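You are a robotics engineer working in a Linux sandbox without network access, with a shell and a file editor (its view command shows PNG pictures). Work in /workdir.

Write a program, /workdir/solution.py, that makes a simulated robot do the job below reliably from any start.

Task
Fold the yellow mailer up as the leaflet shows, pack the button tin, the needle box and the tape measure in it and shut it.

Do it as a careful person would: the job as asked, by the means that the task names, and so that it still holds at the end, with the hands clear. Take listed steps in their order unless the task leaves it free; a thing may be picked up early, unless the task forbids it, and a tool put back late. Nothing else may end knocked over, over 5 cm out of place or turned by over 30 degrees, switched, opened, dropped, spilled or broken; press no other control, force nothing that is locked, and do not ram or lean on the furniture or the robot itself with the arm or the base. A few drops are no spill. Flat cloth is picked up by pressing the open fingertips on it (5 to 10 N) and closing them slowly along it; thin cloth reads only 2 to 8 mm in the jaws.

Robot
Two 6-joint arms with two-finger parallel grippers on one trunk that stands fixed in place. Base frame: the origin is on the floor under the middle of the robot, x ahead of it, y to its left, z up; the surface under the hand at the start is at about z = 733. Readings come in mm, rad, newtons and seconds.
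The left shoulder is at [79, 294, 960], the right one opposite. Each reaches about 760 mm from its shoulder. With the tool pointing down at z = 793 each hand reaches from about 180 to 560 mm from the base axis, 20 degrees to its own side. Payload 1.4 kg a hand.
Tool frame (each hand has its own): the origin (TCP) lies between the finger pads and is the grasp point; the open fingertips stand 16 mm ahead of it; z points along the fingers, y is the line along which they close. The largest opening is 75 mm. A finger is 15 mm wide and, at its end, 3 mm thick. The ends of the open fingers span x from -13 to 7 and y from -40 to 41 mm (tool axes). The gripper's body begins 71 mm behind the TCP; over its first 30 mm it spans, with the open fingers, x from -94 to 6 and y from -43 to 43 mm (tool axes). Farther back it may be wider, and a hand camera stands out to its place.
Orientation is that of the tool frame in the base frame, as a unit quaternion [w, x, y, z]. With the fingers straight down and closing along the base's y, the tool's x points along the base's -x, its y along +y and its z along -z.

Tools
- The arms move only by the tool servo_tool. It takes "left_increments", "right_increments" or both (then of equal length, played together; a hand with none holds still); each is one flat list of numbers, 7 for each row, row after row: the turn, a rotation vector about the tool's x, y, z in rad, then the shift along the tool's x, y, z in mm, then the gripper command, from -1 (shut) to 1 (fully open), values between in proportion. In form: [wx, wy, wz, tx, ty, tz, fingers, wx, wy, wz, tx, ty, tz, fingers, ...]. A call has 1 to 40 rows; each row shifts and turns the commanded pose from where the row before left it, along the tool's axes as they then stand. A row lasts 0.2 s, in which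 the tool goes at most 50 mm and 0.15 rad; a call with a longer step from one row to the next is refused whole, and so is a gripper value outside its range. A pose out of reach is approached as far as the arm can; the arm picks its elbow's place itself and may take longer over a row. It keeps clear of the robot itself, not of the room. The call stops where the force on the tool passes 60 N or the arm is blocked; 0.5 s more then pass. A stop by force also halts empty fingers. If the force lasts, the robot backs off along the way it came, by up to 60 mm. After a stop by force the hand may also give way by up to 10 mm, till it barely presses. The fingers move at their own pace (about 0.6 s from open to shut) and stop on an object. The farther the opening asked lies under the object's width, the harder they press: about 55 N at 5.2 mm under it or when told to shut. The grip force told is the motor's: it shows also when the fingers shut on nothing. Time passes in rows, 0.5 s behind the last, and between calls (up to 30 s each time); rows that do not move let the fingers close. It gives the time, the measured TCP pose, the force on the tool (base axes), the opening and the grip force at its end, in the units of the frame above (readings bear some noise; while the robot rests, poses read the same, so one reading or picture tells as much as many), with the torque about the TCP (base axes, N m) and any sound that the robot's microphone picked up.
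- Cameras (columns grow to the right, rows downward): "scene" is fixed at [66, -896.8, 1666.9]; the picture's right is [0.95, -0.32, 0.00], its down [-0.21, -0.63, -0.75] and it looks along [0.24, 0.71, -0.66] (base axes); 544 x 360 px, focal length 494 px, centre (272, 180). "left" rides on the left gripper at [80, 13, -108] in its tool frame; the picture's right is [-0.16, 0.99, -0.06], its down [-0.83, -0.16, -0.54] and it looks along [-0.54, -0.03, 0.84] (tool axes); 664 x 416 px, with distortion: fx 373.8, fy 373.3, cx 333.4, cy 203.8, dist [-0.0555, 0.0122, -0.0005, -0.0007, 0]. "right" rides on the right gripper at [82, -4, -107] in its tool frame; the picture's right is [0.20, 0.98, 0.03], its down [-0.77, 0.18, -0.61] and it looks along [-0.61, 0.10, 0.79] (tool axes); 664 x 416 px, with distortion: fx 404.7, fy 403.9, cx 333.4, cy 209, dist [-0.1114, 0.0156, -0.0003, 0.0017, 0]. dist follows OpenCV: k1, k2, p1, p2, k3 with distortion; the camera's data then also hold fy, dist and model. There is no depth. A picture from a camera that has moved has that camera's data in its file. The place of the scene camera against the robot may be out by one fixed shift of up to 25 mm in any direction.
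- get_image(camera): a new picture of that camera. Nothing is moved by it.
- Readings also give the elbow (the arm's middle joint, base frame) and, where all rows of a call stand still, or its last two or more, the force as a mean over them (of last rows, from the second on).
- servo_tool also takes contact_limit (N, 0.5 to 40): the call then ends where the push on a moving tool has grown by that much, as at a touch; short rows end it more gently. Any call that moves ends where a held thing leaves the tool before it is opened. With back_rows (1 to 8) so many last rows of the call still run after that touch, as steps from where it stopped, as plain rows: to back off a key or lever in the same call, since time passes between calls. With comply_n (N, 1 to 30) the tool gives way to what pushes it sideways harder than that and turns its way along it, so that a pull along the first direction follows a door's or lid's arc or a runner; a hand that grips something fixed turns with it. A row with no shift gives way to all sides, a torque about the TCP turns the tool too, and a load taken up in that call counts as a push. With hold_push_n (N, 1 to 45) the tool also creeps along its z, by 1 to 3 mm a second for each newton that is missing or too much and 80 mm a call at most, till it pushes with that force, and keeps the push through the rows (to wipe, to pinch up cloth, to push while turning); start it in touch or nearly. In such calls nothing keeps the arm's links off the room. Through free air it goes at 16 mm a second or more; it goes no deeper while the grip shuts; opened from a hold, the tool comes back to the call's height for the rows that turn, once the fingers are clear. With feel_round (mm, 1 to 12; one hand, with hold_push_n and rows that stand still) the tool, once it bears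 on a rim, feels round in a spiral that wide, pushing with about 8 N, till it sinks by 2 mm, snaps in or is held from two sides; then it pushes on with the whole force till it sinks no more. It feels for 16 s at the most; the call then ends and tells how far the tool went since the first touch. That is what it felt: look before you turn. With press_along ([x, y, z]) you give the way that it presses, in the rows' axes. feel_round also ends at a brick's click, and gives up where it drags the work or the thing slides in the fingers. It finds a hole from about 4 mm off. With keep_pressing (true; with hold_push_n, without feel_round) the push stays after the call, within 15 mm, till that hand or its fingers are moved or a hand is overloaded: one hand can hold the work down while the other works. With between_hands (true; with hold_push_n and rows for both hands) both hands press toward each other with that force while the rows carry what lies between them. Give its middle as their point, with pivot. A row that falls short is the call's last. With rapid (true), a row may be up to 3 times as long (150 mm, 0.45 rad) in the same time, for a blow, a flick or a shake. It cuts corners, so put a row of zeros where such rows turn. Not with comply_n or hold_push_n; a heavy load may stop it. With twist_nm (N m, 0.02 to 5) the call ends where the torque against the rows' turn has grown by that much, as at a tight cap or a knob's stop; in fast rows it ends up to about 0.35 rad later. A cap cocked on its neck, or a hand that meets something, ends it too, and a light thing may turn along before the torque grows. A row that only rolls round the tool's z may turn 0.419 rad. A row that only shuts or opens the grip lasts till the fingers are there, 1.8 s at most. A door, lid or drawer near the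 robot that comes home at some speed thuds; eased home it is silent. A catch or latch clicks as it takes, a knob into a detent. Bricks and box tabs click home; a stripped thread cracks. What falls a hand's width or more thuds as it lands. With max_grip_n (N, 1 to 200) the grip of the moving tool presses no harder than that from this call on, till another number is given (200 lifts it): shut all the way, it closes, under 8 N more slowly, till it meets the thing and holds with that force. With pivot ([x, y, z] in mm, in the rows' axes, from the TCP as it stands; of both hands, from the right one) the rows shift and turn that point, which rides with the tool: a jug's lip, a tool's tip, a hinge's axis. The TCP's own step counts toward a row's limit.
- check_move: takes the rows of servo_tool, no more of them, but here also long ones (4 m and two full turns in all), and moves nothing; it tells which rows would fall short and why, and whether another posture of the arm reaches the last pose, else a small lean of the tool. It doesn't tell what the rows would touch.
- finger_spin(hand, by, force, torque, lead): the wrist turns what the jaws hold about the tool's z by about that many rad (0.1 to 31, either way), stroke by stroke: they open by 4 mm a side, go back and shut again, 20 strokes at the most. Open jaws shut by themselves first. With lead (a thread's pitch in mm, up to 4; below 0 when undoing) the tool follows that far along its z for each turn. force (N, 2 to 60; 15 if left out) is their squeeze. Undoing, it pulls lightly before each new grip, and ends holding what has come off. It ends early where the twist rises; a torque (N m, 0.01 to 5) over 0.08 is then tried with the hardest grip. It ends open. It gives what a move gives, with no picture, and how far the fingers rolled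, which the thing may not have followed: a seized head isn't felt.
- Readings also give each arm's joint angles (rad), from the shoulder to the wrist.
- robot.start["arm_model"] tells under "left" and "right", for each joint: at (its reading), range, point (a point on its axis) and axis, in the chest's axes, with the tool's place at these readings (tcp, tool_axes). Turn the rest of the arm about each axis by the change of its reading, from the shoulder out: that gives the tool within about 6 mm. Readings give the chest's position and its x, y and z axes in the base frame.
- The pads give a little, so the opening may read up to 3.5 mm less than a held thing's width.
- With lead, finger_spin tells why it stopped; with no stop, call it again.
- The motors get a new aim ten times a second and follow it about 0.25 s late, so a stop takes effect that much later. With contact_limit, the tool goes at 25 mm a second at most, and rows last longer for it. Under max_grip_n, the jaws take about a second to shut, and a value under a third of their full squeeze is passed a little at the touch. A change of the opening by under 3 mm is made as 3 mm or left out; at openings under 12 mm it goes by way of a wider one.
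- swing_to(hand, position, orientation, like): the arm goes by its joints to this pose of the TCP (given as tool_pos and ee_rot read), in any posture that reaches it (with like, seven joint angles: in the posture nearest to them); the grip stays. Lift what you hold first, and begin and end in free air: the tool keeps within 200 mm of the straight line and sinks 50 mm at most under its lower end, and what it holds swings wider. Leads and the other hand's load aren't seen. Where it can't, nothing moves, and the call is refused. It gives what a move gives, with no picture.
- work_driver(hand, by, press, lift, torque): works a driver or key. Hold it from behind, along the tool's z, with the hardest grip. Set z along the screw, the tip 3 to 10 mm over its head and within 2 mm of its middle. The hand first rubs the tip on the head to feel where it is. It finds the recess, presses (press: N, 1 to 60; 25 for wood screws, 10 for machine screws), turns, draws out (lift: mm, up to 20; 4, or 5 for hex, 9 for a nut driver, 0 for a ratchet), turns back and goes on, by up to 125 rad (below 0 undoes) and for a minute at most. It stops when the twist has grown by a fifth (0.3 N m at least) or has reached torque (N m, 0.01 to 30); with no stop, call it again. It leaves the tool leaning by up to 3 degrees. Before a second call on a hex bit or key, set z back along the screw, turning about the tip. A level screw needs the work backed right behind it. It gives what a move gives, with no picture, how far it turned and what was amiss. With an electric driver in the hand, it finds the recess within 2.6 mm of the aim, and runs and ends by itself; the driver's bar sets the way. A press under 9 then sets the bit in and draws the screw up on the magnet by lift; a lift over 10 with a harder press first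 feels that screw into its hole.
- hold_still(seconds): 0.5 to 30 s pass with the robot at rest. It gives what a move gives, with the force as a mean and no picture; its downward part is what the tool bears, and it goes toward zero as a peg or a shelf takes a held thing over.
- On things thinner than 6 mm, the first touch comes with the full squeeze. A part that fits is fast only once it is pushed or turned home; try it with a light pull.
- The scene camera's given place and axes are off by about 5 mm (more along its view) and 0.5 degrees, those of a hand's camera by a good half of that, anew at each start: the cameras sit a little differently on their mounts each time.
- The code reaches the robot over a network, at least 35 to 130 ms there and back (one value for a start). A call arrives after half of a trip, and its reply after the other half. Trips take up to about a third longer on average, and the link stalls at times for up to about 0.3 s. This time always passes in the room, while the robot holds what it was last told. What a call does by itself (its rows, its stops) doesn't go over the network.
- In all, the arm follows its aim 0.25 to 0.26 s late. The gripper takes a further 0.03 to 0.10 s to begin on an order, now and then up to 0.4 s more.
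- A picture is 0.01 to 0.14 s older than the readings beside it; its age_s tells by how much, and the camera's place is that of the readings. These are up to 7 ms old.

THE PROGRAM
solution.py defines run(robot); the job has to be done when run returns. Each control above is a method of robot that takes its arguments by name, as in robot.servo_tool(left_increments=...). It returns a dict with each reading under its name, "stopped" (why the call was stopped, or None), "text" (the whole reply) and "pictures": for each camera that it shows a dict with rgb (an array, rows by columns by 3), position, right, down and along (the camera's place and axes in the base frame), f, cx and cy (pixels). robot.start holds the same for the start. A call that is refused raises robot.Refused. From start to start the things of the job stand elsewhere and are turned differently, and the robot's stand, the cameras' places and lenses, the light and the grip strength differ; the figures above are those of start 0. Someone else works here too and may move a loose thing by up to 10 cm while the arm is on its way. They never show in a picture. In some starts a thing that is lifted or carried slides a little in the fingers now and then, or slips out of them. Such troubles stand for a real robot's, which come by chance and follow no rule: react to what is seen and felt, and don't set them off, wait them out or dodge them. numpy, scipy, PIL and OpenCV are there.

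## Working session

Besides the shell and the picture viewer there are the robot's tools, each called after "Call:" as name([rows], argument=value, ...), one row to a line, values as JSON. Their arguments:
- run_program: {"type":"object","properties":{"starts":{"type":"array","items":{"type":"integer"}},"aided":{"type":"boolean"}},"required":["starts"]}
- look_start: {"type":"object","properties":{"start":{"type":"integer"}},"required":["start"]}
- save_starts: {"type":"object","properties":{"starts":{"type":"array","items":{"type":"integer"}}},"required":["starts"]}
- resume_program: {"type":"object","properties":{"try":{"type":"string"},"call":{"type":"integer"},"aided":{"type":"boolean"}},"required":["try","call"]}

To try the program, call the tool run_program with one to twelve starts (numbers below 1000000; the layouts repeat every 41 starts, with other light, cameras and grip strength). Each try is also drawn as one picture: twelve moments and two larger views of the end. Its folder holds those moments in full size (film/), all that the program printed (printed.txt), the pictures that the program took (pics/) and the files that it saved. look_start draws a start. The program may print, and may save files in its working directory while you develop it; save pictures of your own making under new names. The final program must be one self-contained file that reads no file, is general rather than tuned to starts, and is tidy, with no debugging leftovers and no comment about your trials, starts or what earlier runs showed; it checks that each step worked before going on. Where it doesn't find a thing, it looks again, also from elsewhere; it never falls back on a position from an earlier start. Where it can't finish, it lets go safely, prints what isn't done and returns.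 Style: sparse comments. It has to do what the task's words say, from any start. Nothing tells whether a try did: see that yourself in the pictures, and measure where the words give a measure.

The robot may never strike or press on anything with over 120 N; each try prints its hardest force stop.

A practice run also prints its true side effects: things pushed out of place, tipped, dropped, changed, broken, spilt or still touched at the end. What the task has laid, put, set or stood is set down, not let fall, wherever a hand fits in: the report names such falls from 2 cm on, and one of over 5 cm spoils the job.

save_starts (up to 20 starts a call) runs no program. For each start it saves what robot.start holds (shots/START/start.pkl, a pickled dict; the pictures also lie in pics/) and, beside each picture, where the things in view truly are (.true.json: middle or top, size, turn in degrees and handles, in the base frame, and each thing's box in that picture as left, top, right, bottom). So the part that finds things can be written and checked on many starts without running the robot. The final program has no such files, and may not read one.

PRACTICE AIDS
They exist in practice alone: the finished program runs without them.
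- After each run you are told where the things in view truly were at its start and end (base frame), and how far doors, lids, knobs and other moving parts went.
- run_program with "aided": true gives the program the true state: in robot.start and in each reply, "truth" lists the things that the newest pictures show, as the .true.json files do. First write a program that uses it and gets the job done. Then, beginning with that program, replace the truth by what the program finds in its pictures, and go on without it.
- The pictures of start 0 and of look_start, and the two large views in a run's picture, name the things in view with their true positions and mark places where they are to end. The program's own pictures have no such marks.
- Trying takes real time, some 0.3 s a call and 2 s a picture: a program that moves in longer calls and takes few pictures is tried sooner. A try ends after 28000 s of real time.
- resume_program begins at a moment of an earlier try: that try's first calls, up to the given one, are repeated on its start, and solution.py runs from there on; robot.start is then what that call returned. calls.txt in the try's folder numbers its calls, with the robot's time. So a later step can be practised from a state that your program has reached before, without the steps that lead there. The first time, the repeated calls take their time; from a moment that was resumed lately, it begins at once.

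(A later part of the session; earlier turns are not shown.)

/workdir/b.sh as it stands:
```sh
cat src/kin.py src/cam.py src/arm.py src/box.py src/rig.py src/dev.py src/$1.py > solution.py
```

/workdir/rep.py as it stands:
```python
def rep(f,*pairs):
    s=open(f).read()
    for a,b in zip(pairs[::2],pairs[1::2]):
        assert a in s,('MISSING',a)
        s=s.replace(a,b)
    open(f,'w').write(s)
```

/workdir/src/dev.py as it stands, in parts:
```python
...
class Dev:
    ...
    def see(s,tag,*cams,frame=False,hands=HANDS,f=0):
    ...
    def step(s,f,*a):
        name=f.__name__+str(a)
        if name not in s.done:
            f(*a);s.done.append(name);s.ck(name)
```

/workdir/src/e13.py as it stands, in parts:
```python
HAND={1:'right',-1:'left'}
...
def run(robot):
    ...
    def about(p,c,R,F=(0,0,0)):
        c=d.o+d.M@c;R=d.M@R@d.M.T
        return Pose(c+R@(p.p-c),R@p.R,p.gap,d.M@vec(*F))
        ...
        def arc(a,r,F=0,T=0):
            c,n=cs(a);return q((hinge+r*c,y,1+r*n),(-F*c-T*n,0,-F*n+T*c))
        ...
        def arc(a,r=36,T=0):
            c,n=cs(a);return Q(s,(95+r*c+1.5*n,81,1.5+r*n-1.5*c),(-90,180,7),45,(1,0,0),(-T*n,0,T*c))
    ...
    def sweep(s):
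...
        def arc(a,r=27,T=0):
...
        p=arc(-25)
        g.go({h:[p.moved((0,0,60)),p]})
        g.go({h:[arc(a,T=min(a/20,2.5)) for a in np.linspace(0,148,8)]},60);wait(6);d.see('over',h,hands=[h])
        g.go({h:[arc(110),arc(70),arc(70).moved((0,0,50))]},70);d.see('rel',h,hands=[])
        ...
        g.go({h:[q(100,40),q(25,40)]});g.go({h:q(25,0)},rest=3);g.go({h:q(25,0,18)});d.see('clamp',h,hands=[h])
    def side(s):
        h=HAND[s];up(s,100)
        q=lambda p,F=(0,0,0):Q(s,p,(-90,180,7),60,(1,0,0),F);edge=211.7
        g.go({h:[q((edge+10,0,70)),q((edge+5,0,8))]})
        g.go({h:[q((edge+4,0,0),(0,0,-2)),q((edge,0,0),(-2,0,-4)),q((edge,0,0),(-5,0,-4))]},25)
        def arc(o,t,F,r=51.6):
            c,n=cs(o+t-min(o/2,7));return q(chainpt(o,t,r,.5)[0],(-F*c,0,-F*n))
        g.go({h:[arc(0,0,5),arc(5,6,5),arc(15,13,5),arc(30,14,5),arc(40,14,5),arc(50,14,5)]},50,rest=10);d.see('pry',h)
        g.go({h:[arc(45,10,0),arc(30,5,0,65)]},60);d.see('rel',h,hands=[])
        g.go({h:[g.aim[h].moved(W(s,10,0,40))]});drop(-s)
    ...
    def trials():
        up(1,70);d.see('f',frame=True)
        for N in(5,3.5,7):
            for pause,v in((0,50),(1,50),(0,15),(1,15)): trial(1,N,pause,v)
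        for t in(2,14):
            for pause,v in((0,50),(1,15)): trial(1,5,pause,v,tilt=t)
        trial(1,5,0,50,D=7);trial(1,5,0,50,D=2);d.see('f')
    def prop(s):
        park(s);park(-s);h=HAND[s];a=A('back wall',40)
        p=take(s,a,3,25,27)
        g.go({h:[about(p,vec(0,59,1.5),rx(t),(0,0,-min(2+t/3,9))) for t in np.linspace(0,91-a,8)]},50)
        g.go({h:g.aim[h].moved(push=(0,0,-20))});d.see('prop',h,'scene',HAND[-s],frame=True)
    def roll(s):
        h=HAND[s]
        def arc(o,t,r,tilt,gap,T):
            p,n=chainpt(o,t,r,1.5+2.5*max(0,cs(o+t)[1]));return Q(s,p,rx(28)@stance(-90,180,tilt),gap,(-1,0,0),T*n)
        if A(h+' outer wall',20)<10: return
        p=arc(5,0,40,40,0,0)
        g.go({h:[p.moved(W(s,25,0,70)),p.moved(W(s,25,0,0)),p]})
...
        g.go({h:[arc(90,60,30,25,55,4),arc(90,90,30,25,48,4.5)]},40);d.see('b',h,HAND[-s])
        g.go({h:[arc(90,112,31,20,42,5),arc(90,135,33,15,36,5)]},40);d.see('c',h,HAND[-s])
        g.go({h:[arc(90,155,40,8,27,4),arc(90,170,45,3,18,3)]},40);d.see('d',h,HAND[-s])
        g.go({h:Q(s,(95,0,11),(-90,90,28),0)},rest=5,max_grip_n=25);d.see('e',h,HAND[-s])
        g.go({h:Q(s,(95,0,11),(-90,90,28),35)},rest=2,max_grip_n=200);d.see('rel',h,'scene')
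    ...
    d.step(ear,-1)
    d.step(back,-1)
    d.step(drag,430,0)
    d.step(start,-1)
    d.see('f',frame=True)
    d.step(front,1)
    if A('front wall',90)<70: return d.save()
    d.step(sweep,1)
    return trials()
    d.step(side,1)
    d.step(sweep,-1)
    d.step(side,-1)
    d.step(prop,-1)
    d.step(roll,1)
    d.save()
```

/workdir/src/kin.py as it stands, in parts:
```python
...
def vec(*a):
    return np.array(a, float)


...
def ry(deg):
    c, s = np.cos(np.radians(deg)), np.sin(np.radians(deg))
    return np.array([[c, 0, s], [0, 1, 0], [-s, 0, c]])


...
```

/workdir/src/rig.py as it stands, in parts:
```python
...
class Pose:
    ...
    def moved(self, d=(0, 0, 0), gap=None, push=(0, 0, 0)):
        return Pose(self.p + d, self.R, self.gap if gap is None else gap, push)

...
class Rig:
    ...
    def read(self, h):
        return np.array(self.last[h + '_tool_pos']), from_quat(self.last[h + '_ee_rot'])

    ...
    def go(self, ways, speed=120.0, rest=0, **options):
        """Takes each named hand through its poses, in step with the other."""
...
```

```bash
cd /workdir
python3 - <<'EOF'
from rep import rep
s=open('src/e13.py').read()
i=s.index("    def side(s)");j=s.index("    def prop(s)")
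s=s[:i]+s[j:]
open('src/e13.py','w').write(s)
rep('src/e13.py',"    return trials()\n    d.step(side,1)\n","    d.step(drop,-1)\n","    d.step(side,-1)\n","    d.step(drop,1)\n",
"        if A(h+' outer wall',20)<10: return\n","        o=HAND[-s];b=g.aim[o];g.go({o:about(b,vec(-98*s,0,0),ry(-5*s),(0,0,-10))});d.see('tip',h)\n",
"p=arc(5,0,40,40,0,0)","p=arc(3,0,40,40,0,0)","p.moved(W(s,25,0,0)),p]})\n        g.go({h:[arc(25","p.moved(W(s,25,0,0)),p]});d.see('in',h)\n        g.go({h:arc(14,2,35,38,0,0),o:b},50)\n        g.go({h:[arc(25",
"push=(0,0,-20))});d.see('prop'","push=(0,0,-16))});d.see('prop'","np.linspace(0,148,8)","np.linspace(0,143,8)")
EOF
sh b.sh e13; python3 dry.py 37 | tail -1
```

```text
<front(1,)> ; <sweep(1,)> ; <drop(-1,)> ; <sweep(-1,)> ; <drop(1,)> ; <prop(-1,)> ; <roll(1,)> ; end ; 
```

```bash
cd /workdir && cat b.sh && wc -l src/*.py && cat src/e13.py
```

```text
cat src/kin.py src/cam.py src/arm.py src/box.py src/rig.py src/dev.py src/$1.py > solution.py
   41 src/arm.py
   44 src/box.py
   31 src/cam.py
   56 src/dev.py
   37 src/e1.py
   29 src/e10.py
   15 src/e11.py
   58 src/e12.py
  115 src/e13.py
   24 src/e2.py
   13 src/e3.py
   13 src/e4.py
   27 src/e5.py
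   17 src/e6.py
   17 src/e7.py
   16 src/e8.py
   50 src/e9.py
   83 src/kin.py
  129 src/rig.py
   30 src/rig0.py
  845 total
HAND={1:'right',-1:'left'}
def cs(a): return np.cos(np.radians(a)),np.sin(np.radians(a))
def run(robot):
    d=Dev(robot);g=d.rig;Q=d.Q
    W=lambda s,*v:d.M@(vec(s,1,1)*v)
    A=lambda k,dflt=0:d.T.get('yellow mailer '+k,{}).get('now',dflt)
    def wait(t): g.last=d.robot.hold_still(seconds=t)
    def hold(s,x,y,st=(-90,180,35),z=3,F=20,Fy=0):
        h=HAND[s];up(s,100)
        g.go({h:[Q(s,(x,y,z+90),st),Q(s,(x,y,z+8),st)]})
        g.go({h:[Q(s,(x,y,z+1),st),Q(s,(x,y,z+1),st,F=(0,0,-F)),Q(s,(x,y,z+1),st,F=(0,Fy,-F))]},30)
    def up(s,z=70,x=0):
        h=HAND[s];g.go({h:[g.aim[h].moved(),g.aim[h].moved(d.M@(s*x,0,max(0,d.o[2]+z-g.aim[h].p[2])))]})
    def park(s): up(s,100);g.go({HAND[s]:Q(s,(170,-20,150),(-90,180,15),74)})
    def about(p,c,R,F=(0,0,0)):
        c=d.o+d.M@c;R=d.M@R@d.M.T
        return Pose(c+R@(p.p-c),R@p.R,p.gap,d.M@vec(*F))
    def pry(s,hinge,edge,y,top,N=6):
        h=HAND[s];q=lambda p,F=(0,0,0):Q(s,p,(-90,180,7),60,(1,0,0),F);L=edge-hinge
        g.go({h:[q((edge+10,y,70)),q((edge+5,y,8))]})
        g.go({h:[q((edge+4,y,0),(0,0,-2)),q((edge,y,0),(-2,0,-4)),q((edge,y,0),(-N,0,-4))]},25)
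        def arc(a,r,F=0,T=0):
            c,n=cs(a);return q((hinge+r*c,y,1+r*n),(-F*c-T*n,0,-F*n+T*c))
        g.go({h:[arc(a,L,N,min(a,25)/25) for a in np.linspace(0,top,5)]},50,rest=1);d.see('pry',h,hands=[h])
    def ear(s):
        park(s);hold(-s,30,81);h=HAND[s]
        pry(s,95,149,81,30)
        def arc(a,r=36,T=0):
            c,n=cs(a);return Q(s,(95+r*c+1.5*n,81,1.5+r*n-1.5*c),(-90,180,7),45,(1,0,0),(-T*n,0,T*c))
        g.go({h:[Q(s,(130,81,28),(-90,180,7),60,(1,0,0),(-2,0,0))]+[arc(a,T=2.2) for a in (70,90,110,125,140)]},50);wait(6);d.see('over',h,hands=[h])
        g.go({h:[arc(110),arc(80),arc(80).moved((0,0,50))]},70);d.see('rel',h,hands=[])
    def take(s,a,tilt=3,r=19,t=None):
        h=HAND[s];c,n=cs(a);t=t or 24+a/9
        p=Q(s,(95,59+r*c-t*n,1.5+r*n+t*c),(-90,90,tilt),30)
        g.go({h:[p.moved(W(s,0,-a/3,60)),p]});g.go({h:p.moved(gap=0)},rest=3)
        return p.moved(gap=0)
    def drop(s):
        h=HAND[s];g.go({h:g.aim[h].moved()},rest=2);p=g.aim[h].moved(gap=30);g.go({h:[p,p,p.moved(-50*p.R[:,2])]})
    def back(s):
        park(s);hold(-s,15,8,(0,175,33));h=HAND[s]
        for a,b in((0,50),(20,70),(36,86)):
            p=take(s,a);d.see('took',h,hands=[h])
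            g.go({h:[about(p,vec(0,59,1.5),rx(t),rx(a+t)@vec(0,-.8,.5)*min(t/5,4)) for t in np.linspace(0,b-a,8)]},60);wait(5);d.see(b,h,'scene',hands=[h])
            g.go({h:[about(p,vec(0,59,1.5),rx(b-a-t)) for t in (15,33)]},60);drop(s);d.see('rel',h,'scene',hands=[])
    def drag(x,y):
        up(1);up(-1);st=(-90,90,15)
        both=lambda z,F=(0,0,0):{HAND[s]:Q(s,(135,-20,z),st).moved(push=F) for s in HAND}
        g.go(both(90));g.go(both(8));g.go(both(2,(0,0,-4)),30)
        v=vec(x,y,d.o[2])-d.o;d.o=d.o+v+5*unit(v);d.M=rz(-90)
        g.go(both(2,vec(0,0,-4)+2*unit(v)),50,rest=2);g.go(both(2));g.go(both(90));d.see('drag','left','right',frame=True,hands=[])
    def start(s):
        park(s);hold(-s,10,-90,(0,170,33));h=HAND[s]
        p=take(s,A('back wall',50),5)
        g.go({h:[about(p,vec(0,-59,1.5),rx(t),rx(t)@vec(0,-.4,.9)*min(t/8,2.3)) for t in np.linspace(0,50,8)]},70);wait(5);d.see('tilt',h,'scene')
        g.go({h:[about(p,vec(0,-59,1.5),rx(t)) for t in (35,20)]},60)
        up(-s);g.go({h:p},60);drop(s);d.see('rel',h,'scene',hands=[])
    def front(s):
        park(-s);h=HAND[s]
        def arc(a,r=44):
            c,n=cs(a);return Q(s,(33,-59-r*c-4*n,1.5+r*n-4*c),(0,np.interp(a,(50,110),(90,115)),38)),W(s,0,n,c)
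        p=arc(8,57)[0]
        g.go({h:[p.moved((0,0,90)),p,arc(9,48)[0]]});hold(-s,15,44,(0,180,33),F=26,Fy=-3);d.see('in',h,hands=[h])
        a0=20
        for a in (143,):
            print(g.bear(h,[arc(t) for t in np.linspace(a0,a,8)],2));wait(6);d.see(a,h,'scene')
            g.go({h:[arc(t)[0] for t in (a-30,a-55,a-75)]},60);d.see('rel',h,hands=[]);a0=a-40
    def sweep(s):
        park(s);clamp(-s);h=HAND[s]
        def arc(a,r=27,T=0):
            c,n=cs(a);return Q(s,(95+r*c+7*n,-59.5+r*n-7*c,36),(np.clip(a-185,-150,-95),0,0),0,F=(-T*n,T*c,0))
        p=arc(-25)
        g.go({h:[p.moved((0,0,60)),p]})
        g.go({h:[arc(a,T=min(a/20,2.5)) for a in np.linspace(0,143,8)]},60);wait(6);d.see('over',h,hands=[h])
        g.go({h:[arc(110),arc(70),arc(70).moved((0,0,50))]},70);d.see('rel',h,hands=[])
    def chainpt(o,t,r,off):
        F=fold({'right outer':o,'right top':t/2,'right inner':t/2});R,p=F['right inner']
        return R@vec(160.1+r,0,-off)+p,R[:,2]
    def clamp(s):
        h=HAND[s];up(s,100);q=lambda z,gap,F=0:Q(s,(50+(z-25)*.3,-60.5,z),(0,180,28),gap,F=(0,0,-F))
        g.go({h:[q(100,40),q(25,40)]});g.go({h:q(25,0)},rest=3);g.go({h:q(25,0,18)});d.see('clamp',h,hands=[h])
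    def prop(s):
        park(s);park(-s);h=HAND[s];a=A('back wall',40)
        p=take(s,a,3,25,27)
        g.go({h:[about(p,vec(0,59,1.5),rx(t),(0,0,-min(2+t/3,9))) for t in np.linspace(0,91-a,8)]},50)
        g.go({h:g.aim[h].moved(push=(0,0,-16))});d.see('prop',h,'scene',HAND[-s],frame=True)
    def roll(s):
        h=HAND[s]
        def arc(o,t,r,tilt,gap,T):
            p,n=chainpt(o,t,r,1.5+2.5*max(0,cs(o+t)[1]));return Q(s,p,rx(28)@stance(-90,180,tilt),gap,(-1,0,0),T*n)
        o=HAND[-s];b=g.aim[o];g.go({o:about(b,vec(-98*s,0,0),ry(-5*s),(0,0,-10))});d.see('tip',h)
        p=arc(3,0,40,40,0,0)
        g.go({h:[p.moved(W(s,25,0,70)),p.moved(W(s,25,0,0)),p]});d.see('in',h)
        g.go({h:arc(14,2,35,38,0,0),o:b},50)
        g.go({h:[arc(25,5,30,35,0,.5),arc(45,15,30,25,30,1),arc(65,20,30,25,60,1.4),arc(88,28,30,25,60,1.7)]},60);d.see('a',h,hands=[h])
        g.go({h:[arc(90,60,30,25,55,4),arc(90,90,30,25,48,4.5)]},40);d.see('b',h,HAND[-s])
        g.go({h:[arc(90,112,31,20,42,5),arc(90,135,33,15,36,5)]},40);d.see('c',h,HAND[-s])
        g.go({h:[arc(90,155,40,8,27,4),arc(90,170,45,3,18,3)]},40);d.see('d',h,HAND[-s])
        g.go({h:Q(s,(95,0,11),(-90,90,28),0)},rest=5,max_grip_n=25);d.see('e',h,HAND[-s])
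        g.go({h:Q(s,(95,0,11),(-90,90,28),35)},rest=2,max_grip_n=200);d.see('rel',h,'scene')
    d.step(drag,360,0)
    d.step(ear,1)
    d.step(ear,-1)
    d.step(back,-1)
    d.step(drag,430,0)
    d.step(start,-1)
    d.see('f',frame=True)
    d.step(front,1)
    if A('front wall',90)<70: return d.save()
    d.step(sweep,1)
    d.step(drop,-1)
    d.step(sweep,-1)
    d.step(drop,1)
    d.step(prop,-1)
    d.step(roll,1)
    d.save()
```

```bash
cd /workdir && cat src/kin.py src/cam.py src/arm.py src/box.py
```

```text
import numpy as np
import cv2
from scipy.optimize import least_squares
from scipy.spatial.transform import Rotation as Rot

HANDS = ('left', 'right')
SIDE = {'left': 1.0, 'right': -1.0}
DOWN = np.diag([-1.0, 1.0, -1.0])
LOW = np.array([-2.583, -1.536, 0.035, -1.536, 0.035, -2.059])
HIGH = np.array([3.019, 2.059, 3.054, 1.536, 3.107, 2.059])
FLANGE = np.array([[0.0, 0, 1], [0, 1, 0], [-1, 0, 0]])
FORE, FORE_LEAN = np.hypot(245, 60), np.arctan2(60, 245)


def vec(*a):
    return np.array(a, float)


def unit(v):
    return np.asarray(v, float) / np.linalg.norm(v)


def rx(deg):
    c, s = np.cos(np.radians(deg)), np.sin(np.radians(deg))
    return np.array([[1, 0, 0], [0, c, -s], [0, s, c]])


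def ry(deg):
    c, s = np.cos(np.radians(deg)), np.sin(np.radians(deg))
    return np.array([[c, 0, s], [0, 1, 0], [-s, 0, c]])


def rz(deg):
    c, s = np.cos(np.radians(deg)), np.sin(np.radians(deg))
    return np.array([[c, -s, 0], [s, c, 0], [0, 0, 1]])


def turn(w):
    return cv2.Rodrigues(np.asarray(w, float))[0]


def turn_of(R):
    return Rot.from_matrix(R).as_rotvec()


def from_quat(q):
    return Rot.from_quat([q[1], q[2], q[3], q[0]]).as_matrix()


def chain(hand, q):
    """Points on the six joint axes, the axes, and the tool's place and axes."""
    s, d = SIDE[hand], np.degrees(q)
    R0 = rz(-s * d[0])
    p0 = vec(60, 300 * s, 960)
    p1 = p0 + 20 * R0[:, 0]
    R1 = R0 @ ry(d[1])
    p2 = p1 + 264 * R1[:, 2]
    R2 = R1 @ ry(d[2] - 90)
    p3 = p2 + R2 @ vec(245, 0, 60)
    R3 = R2 @ ry(d[3])
    p4 = p3 + 74 * R3[:, 0]
    R4 = R3 @ rz(s * (d[4] - 90))
    R = R4 @ rx(-s * d[5]) @ FLANGE
    axes = [vec(0, 0, -s), R0[:, 1], R0[:, 1], R0[:, 1], s * R3[:, 2], -s * R4[:, 0]]
    return np.array([p0, p1, p2, p3, p4, p4]), np.array(axes), p4 + R @ vec(44, 0, 166.3), R


def solve_arm(hand, p, R):
    """Joint angles for a tool pose, and the room (rad) left to the nearest limit."""
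    s = SIDE[hand]
    w = p - R @ vec(44, 0, 166.3) - vec(60, 300 * s, 960)
    yaw = np.arctan2(w[1], w[0])
    L = rz(-np.degrees(yaw)) @ R
    side, pitch = np.arcsin(np.clip(L[1, 2], -1, 1)), np.arctan2(-L[2, 2], L[0, 2])
    X = (ry(np.degrees(pitch)) @ rz(np.degrees(side))).T @ L @ FLANGE.T
    r, z = np.hypot(w[0], w[1]) - 20 - 74 * np.cos(pitch), w[2] + 74 * np.sin(pitch)
    span = np.hypot(r, z)
    bend = np.arccos(np.clip((span ** 2 - 264 ** 2 - FORE ** 2) / (2 * 264 * FORE), -1, 1))
    q1 = np.arctan2(r, z) - np.arctan2(FORE * np.sin(bend), 264 + FORE * np.cos(bend))
    q2 = bend + FORE_LEAN
    q = vec(-s * yaw, q1, q2, pitch - q1 - q2 + np.pi / 2, np.pi / 2 + s * side,
            -s * np.arctan2(X[2, 1], X[1, 1]))
    return q, min((q - LOW).min(), (HIGH - q).min(), (264 + FORE - span) / 100)


class View:
    """A picture with its lens; p and R (columns right, down, along) are the camera's pose as told."""

    def __init__(self, pic):
        self.rgb = np.ascontiguousarray(pic['rgb'], np.uint8)
        self.h, self.w = self.rgb.shape[:2]
        self.f = vec(pic['f'], pic.get('fy', pic['f']))
        self.c = vec(pic['cx'] - 0.5, pic['cy'] - 0.5)
        self.dist = np.array(pic.get('dist', [0] * 5), float)
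        self.p = np.array(pic['position'], float)
        self.R = Rot.from_matrix(np.array([pic['right'], pic['down'], pic['along']]).T).as_matrix()

    def pixels(self, X):
        """Pixels of points in the camera's axes, and whether they lie in the picture."""
        z = np.maximum(X[..., 2], 1.0)
        x, y = X[..., 0] / z, X[..., 1] / z
        k1, k2, p1, p2, k3 = self.dist
        r2 = np.minimum(x * x + y * y, 2.0)
        k = 1 + r2 * (k1 + r2 * (k2 + r2 * k3))
        uv = np.stack([x * k + 2 * p1 * x * y + p2 * (r2 + 2 * x * x),
                       y * k + p1 * (r2 + 2 * y * y) + 2 * p2 * x * y], -1) * self.f + self.c
        seen = (X[..., 2] > 20) & (r2 < 2) & (uv > 2).all(-1) & (uv < vec(self.w, self.h) - 3).all(-1)
        return uv, seen

    def rays(self, uv):
        K = np.array([[self.f[0], 0, self.c[0]], [0, self.f[1], self.c[1]], [0, 0, 1]])
        stop = (cv2.TERM_CRITERIA_COUNT, 20, 0)
        xy = cv2.undistortPointsIter(np.asarray(uv, float).reshape(-1, 1, 2), K, self.dist, None, None, stop)
        return np.c_[xy[:, 0], np.ones(len(xy))]


# Expected size of an arm's reading errors: joint zeros, gains and sags (deg), link lengths,
# base shift and lean, tool shift, camera shift and lean.
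ERRORS = np.r_[[2.5] * 6, [0.6] * 6, [0.5] * 6, [1.5] * 3, [8] * 3, [0.8] * 3, [1] * 3, [3] * 3, [0.4] * 3]
DRAG = np.radians([0.11, 0.45, 0.42, 0.28, 0.26, 0.26])
STIFFNESS = vec(78, 78, 78, 10.5, 10.5, 10) * 1000
FLEX = vec(0.25, 0.08, 0.08, 0.07, 0.07, 0.12)


class Arm:
    """Relates what an arm's motors read to where its tool truly is."""

    def __init__(self, hand):
        self.hand = hand
        self.errors = np.zeros(len(ERRORS))

    def terms(self, q):
        P, A, _, R = chain(self.hand, q)
        spots = np.array([(P[1] + P[2]) / 2, (P[2] + P[3]) / 2, (P[3] + P[4]) / 2,
                          P[4] + 30 * R[:, 2], P[4] + 80 * R[:, 2]])
        weight = vec(13.7, 9.8, 4.4, 3.9, 6.9) / 1000
        lever = np.array([weight[max(j - 1, 0):] @ (spots[max(j - 1, 0):] - P[j]) for j in range(6)])
        load = (lever[:, 0] * A[:, 1] - lever[:, 1] * A[:, 0]) / vec(1, 8, 6, 1, 1, 1)
        return np.array([np.ones(6), q - vec(0.6, 0.7, 1.5, 0.7, 1.57, 0), load - vec(0, 0.8, 0.8, 0, 0, 0)])

    def true(self, q, errors=None, terms=None):
        e = self.errors if errors is None else errors
        terms = self.terms(q) if terms is None else terms
        P, _, p, R = chain(self.hand, q + np.radians((e[:18].reshape(3, 6) * terms).sum(0)))
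        p = p + (e[18:21] / vec(264, FORE, 74)) @ (P[2:5] - P[1:4]) + R @ e[27:30]
        B = turn(np.radians(e[24:27]))
        return B @ (p - vec(400, 0, 750)) + vec(400, 0, 750) + e[21:24], B @ R

    def joints(self, p, R):
        """The readings at which the tool truly has this pose, and the room to the limits."""
        a, A = p, R
        for _ in range(3):
            b, B = self.true(solve_arm(self.hand, a, A)[0])
            a, A = a + p - b, R @ B.T @ A
        return solve_arm(self.hand, a, A)


def pattern():
    """The mailer's panels: parent, direction away from the crease, the crease's distance, outline."""
    def whole(*half):
        return [*half, *[(-x, y) for x, y in half[::-1]]]

    panels = {
        'base': (None, (0, 0), 0, whole((98.3, -59), (98.3, 59))),
        'front': ('base', (0, -1), 59, whole((4, -103.8), (8.5, -107.5), (10.5, -113.5), (95, -113.5), (95, -59))),
        'back': ('base', (0, 1), 59, whole((95, 59), (95, 114))),
        'lid': ('back', (0, 1), 114, whole((87, 114), (87, 228.7))),
        'tuck': ('lid', (0, 1), 228.7, whole((82, 228.7), (82, 257), (79.3, 267), (72, 274.3), (62, 277)))}
    ear = [(95, 62.3), (145.7, 62.3), (149, 66), (149, 95.7), (123.7, 109.7), (95, 111.7)]
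    side = {
        'outer': ('base', 98.3, [(98.3, -60), (153.3, -60), (153.3, 60), (98.3, 60)]),
        'top': ('outer', 153.3, [(153.3, -56), (160.1, -56), (160.1, 56), (153.3, 56)]),
        'inner': ('top', 160.1, [(160.1, -55.7), (211.7, -53), (211.7, 53), (160.1, 55.7)]),
        'back ear': ('back', 95, ear),
        'front ear': ('front', 95, [(x, -y) for x, y in ear[::-1]]),
        'wing': ('lid', 87, [(87, 116.7), (95, 118), (105, 124.3), (116.7, 138.3), (132, 165), (132, 205.7),
                             (87, 221.4)])}
    for hand, s in (('right', 1), ('left', -1)):
        for name, (parent, crease, outline) in side.items():
            panels[hand + ' ' + name] = (parent if parent in panels else hand + ' ' + parent, (s, 0), crease,
                                         [(s * x, y) for x, y in outline[::s]])
    return {k: (parent, vec(*u, 0), crease, np.c_[outline, np.zeros(len(outline))])
            for k, (parent, u, crease, outline) in panels.items()}


PANELS = pattern()
CREASES = [k for k in PANELS if k != 'base']
UP = vec(0, 0, 1)


def fold(angles):
    """For each panel the axes and shift that take its flat points into the mailer's frame."""
    out = {'base': (np.eye(3), vec(0, 0, 1.5))}
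    for k in CREASES:
        parent, u, crease, _ = PANELS[k]
        R, t = out[parent]
        H = turn(np.radians(angles.get(k, 0.0)) * vec(u[1], -u[0], 0))
        out[k] = R @ H, t + crease * R @ (u - H @ u)
    return out
```

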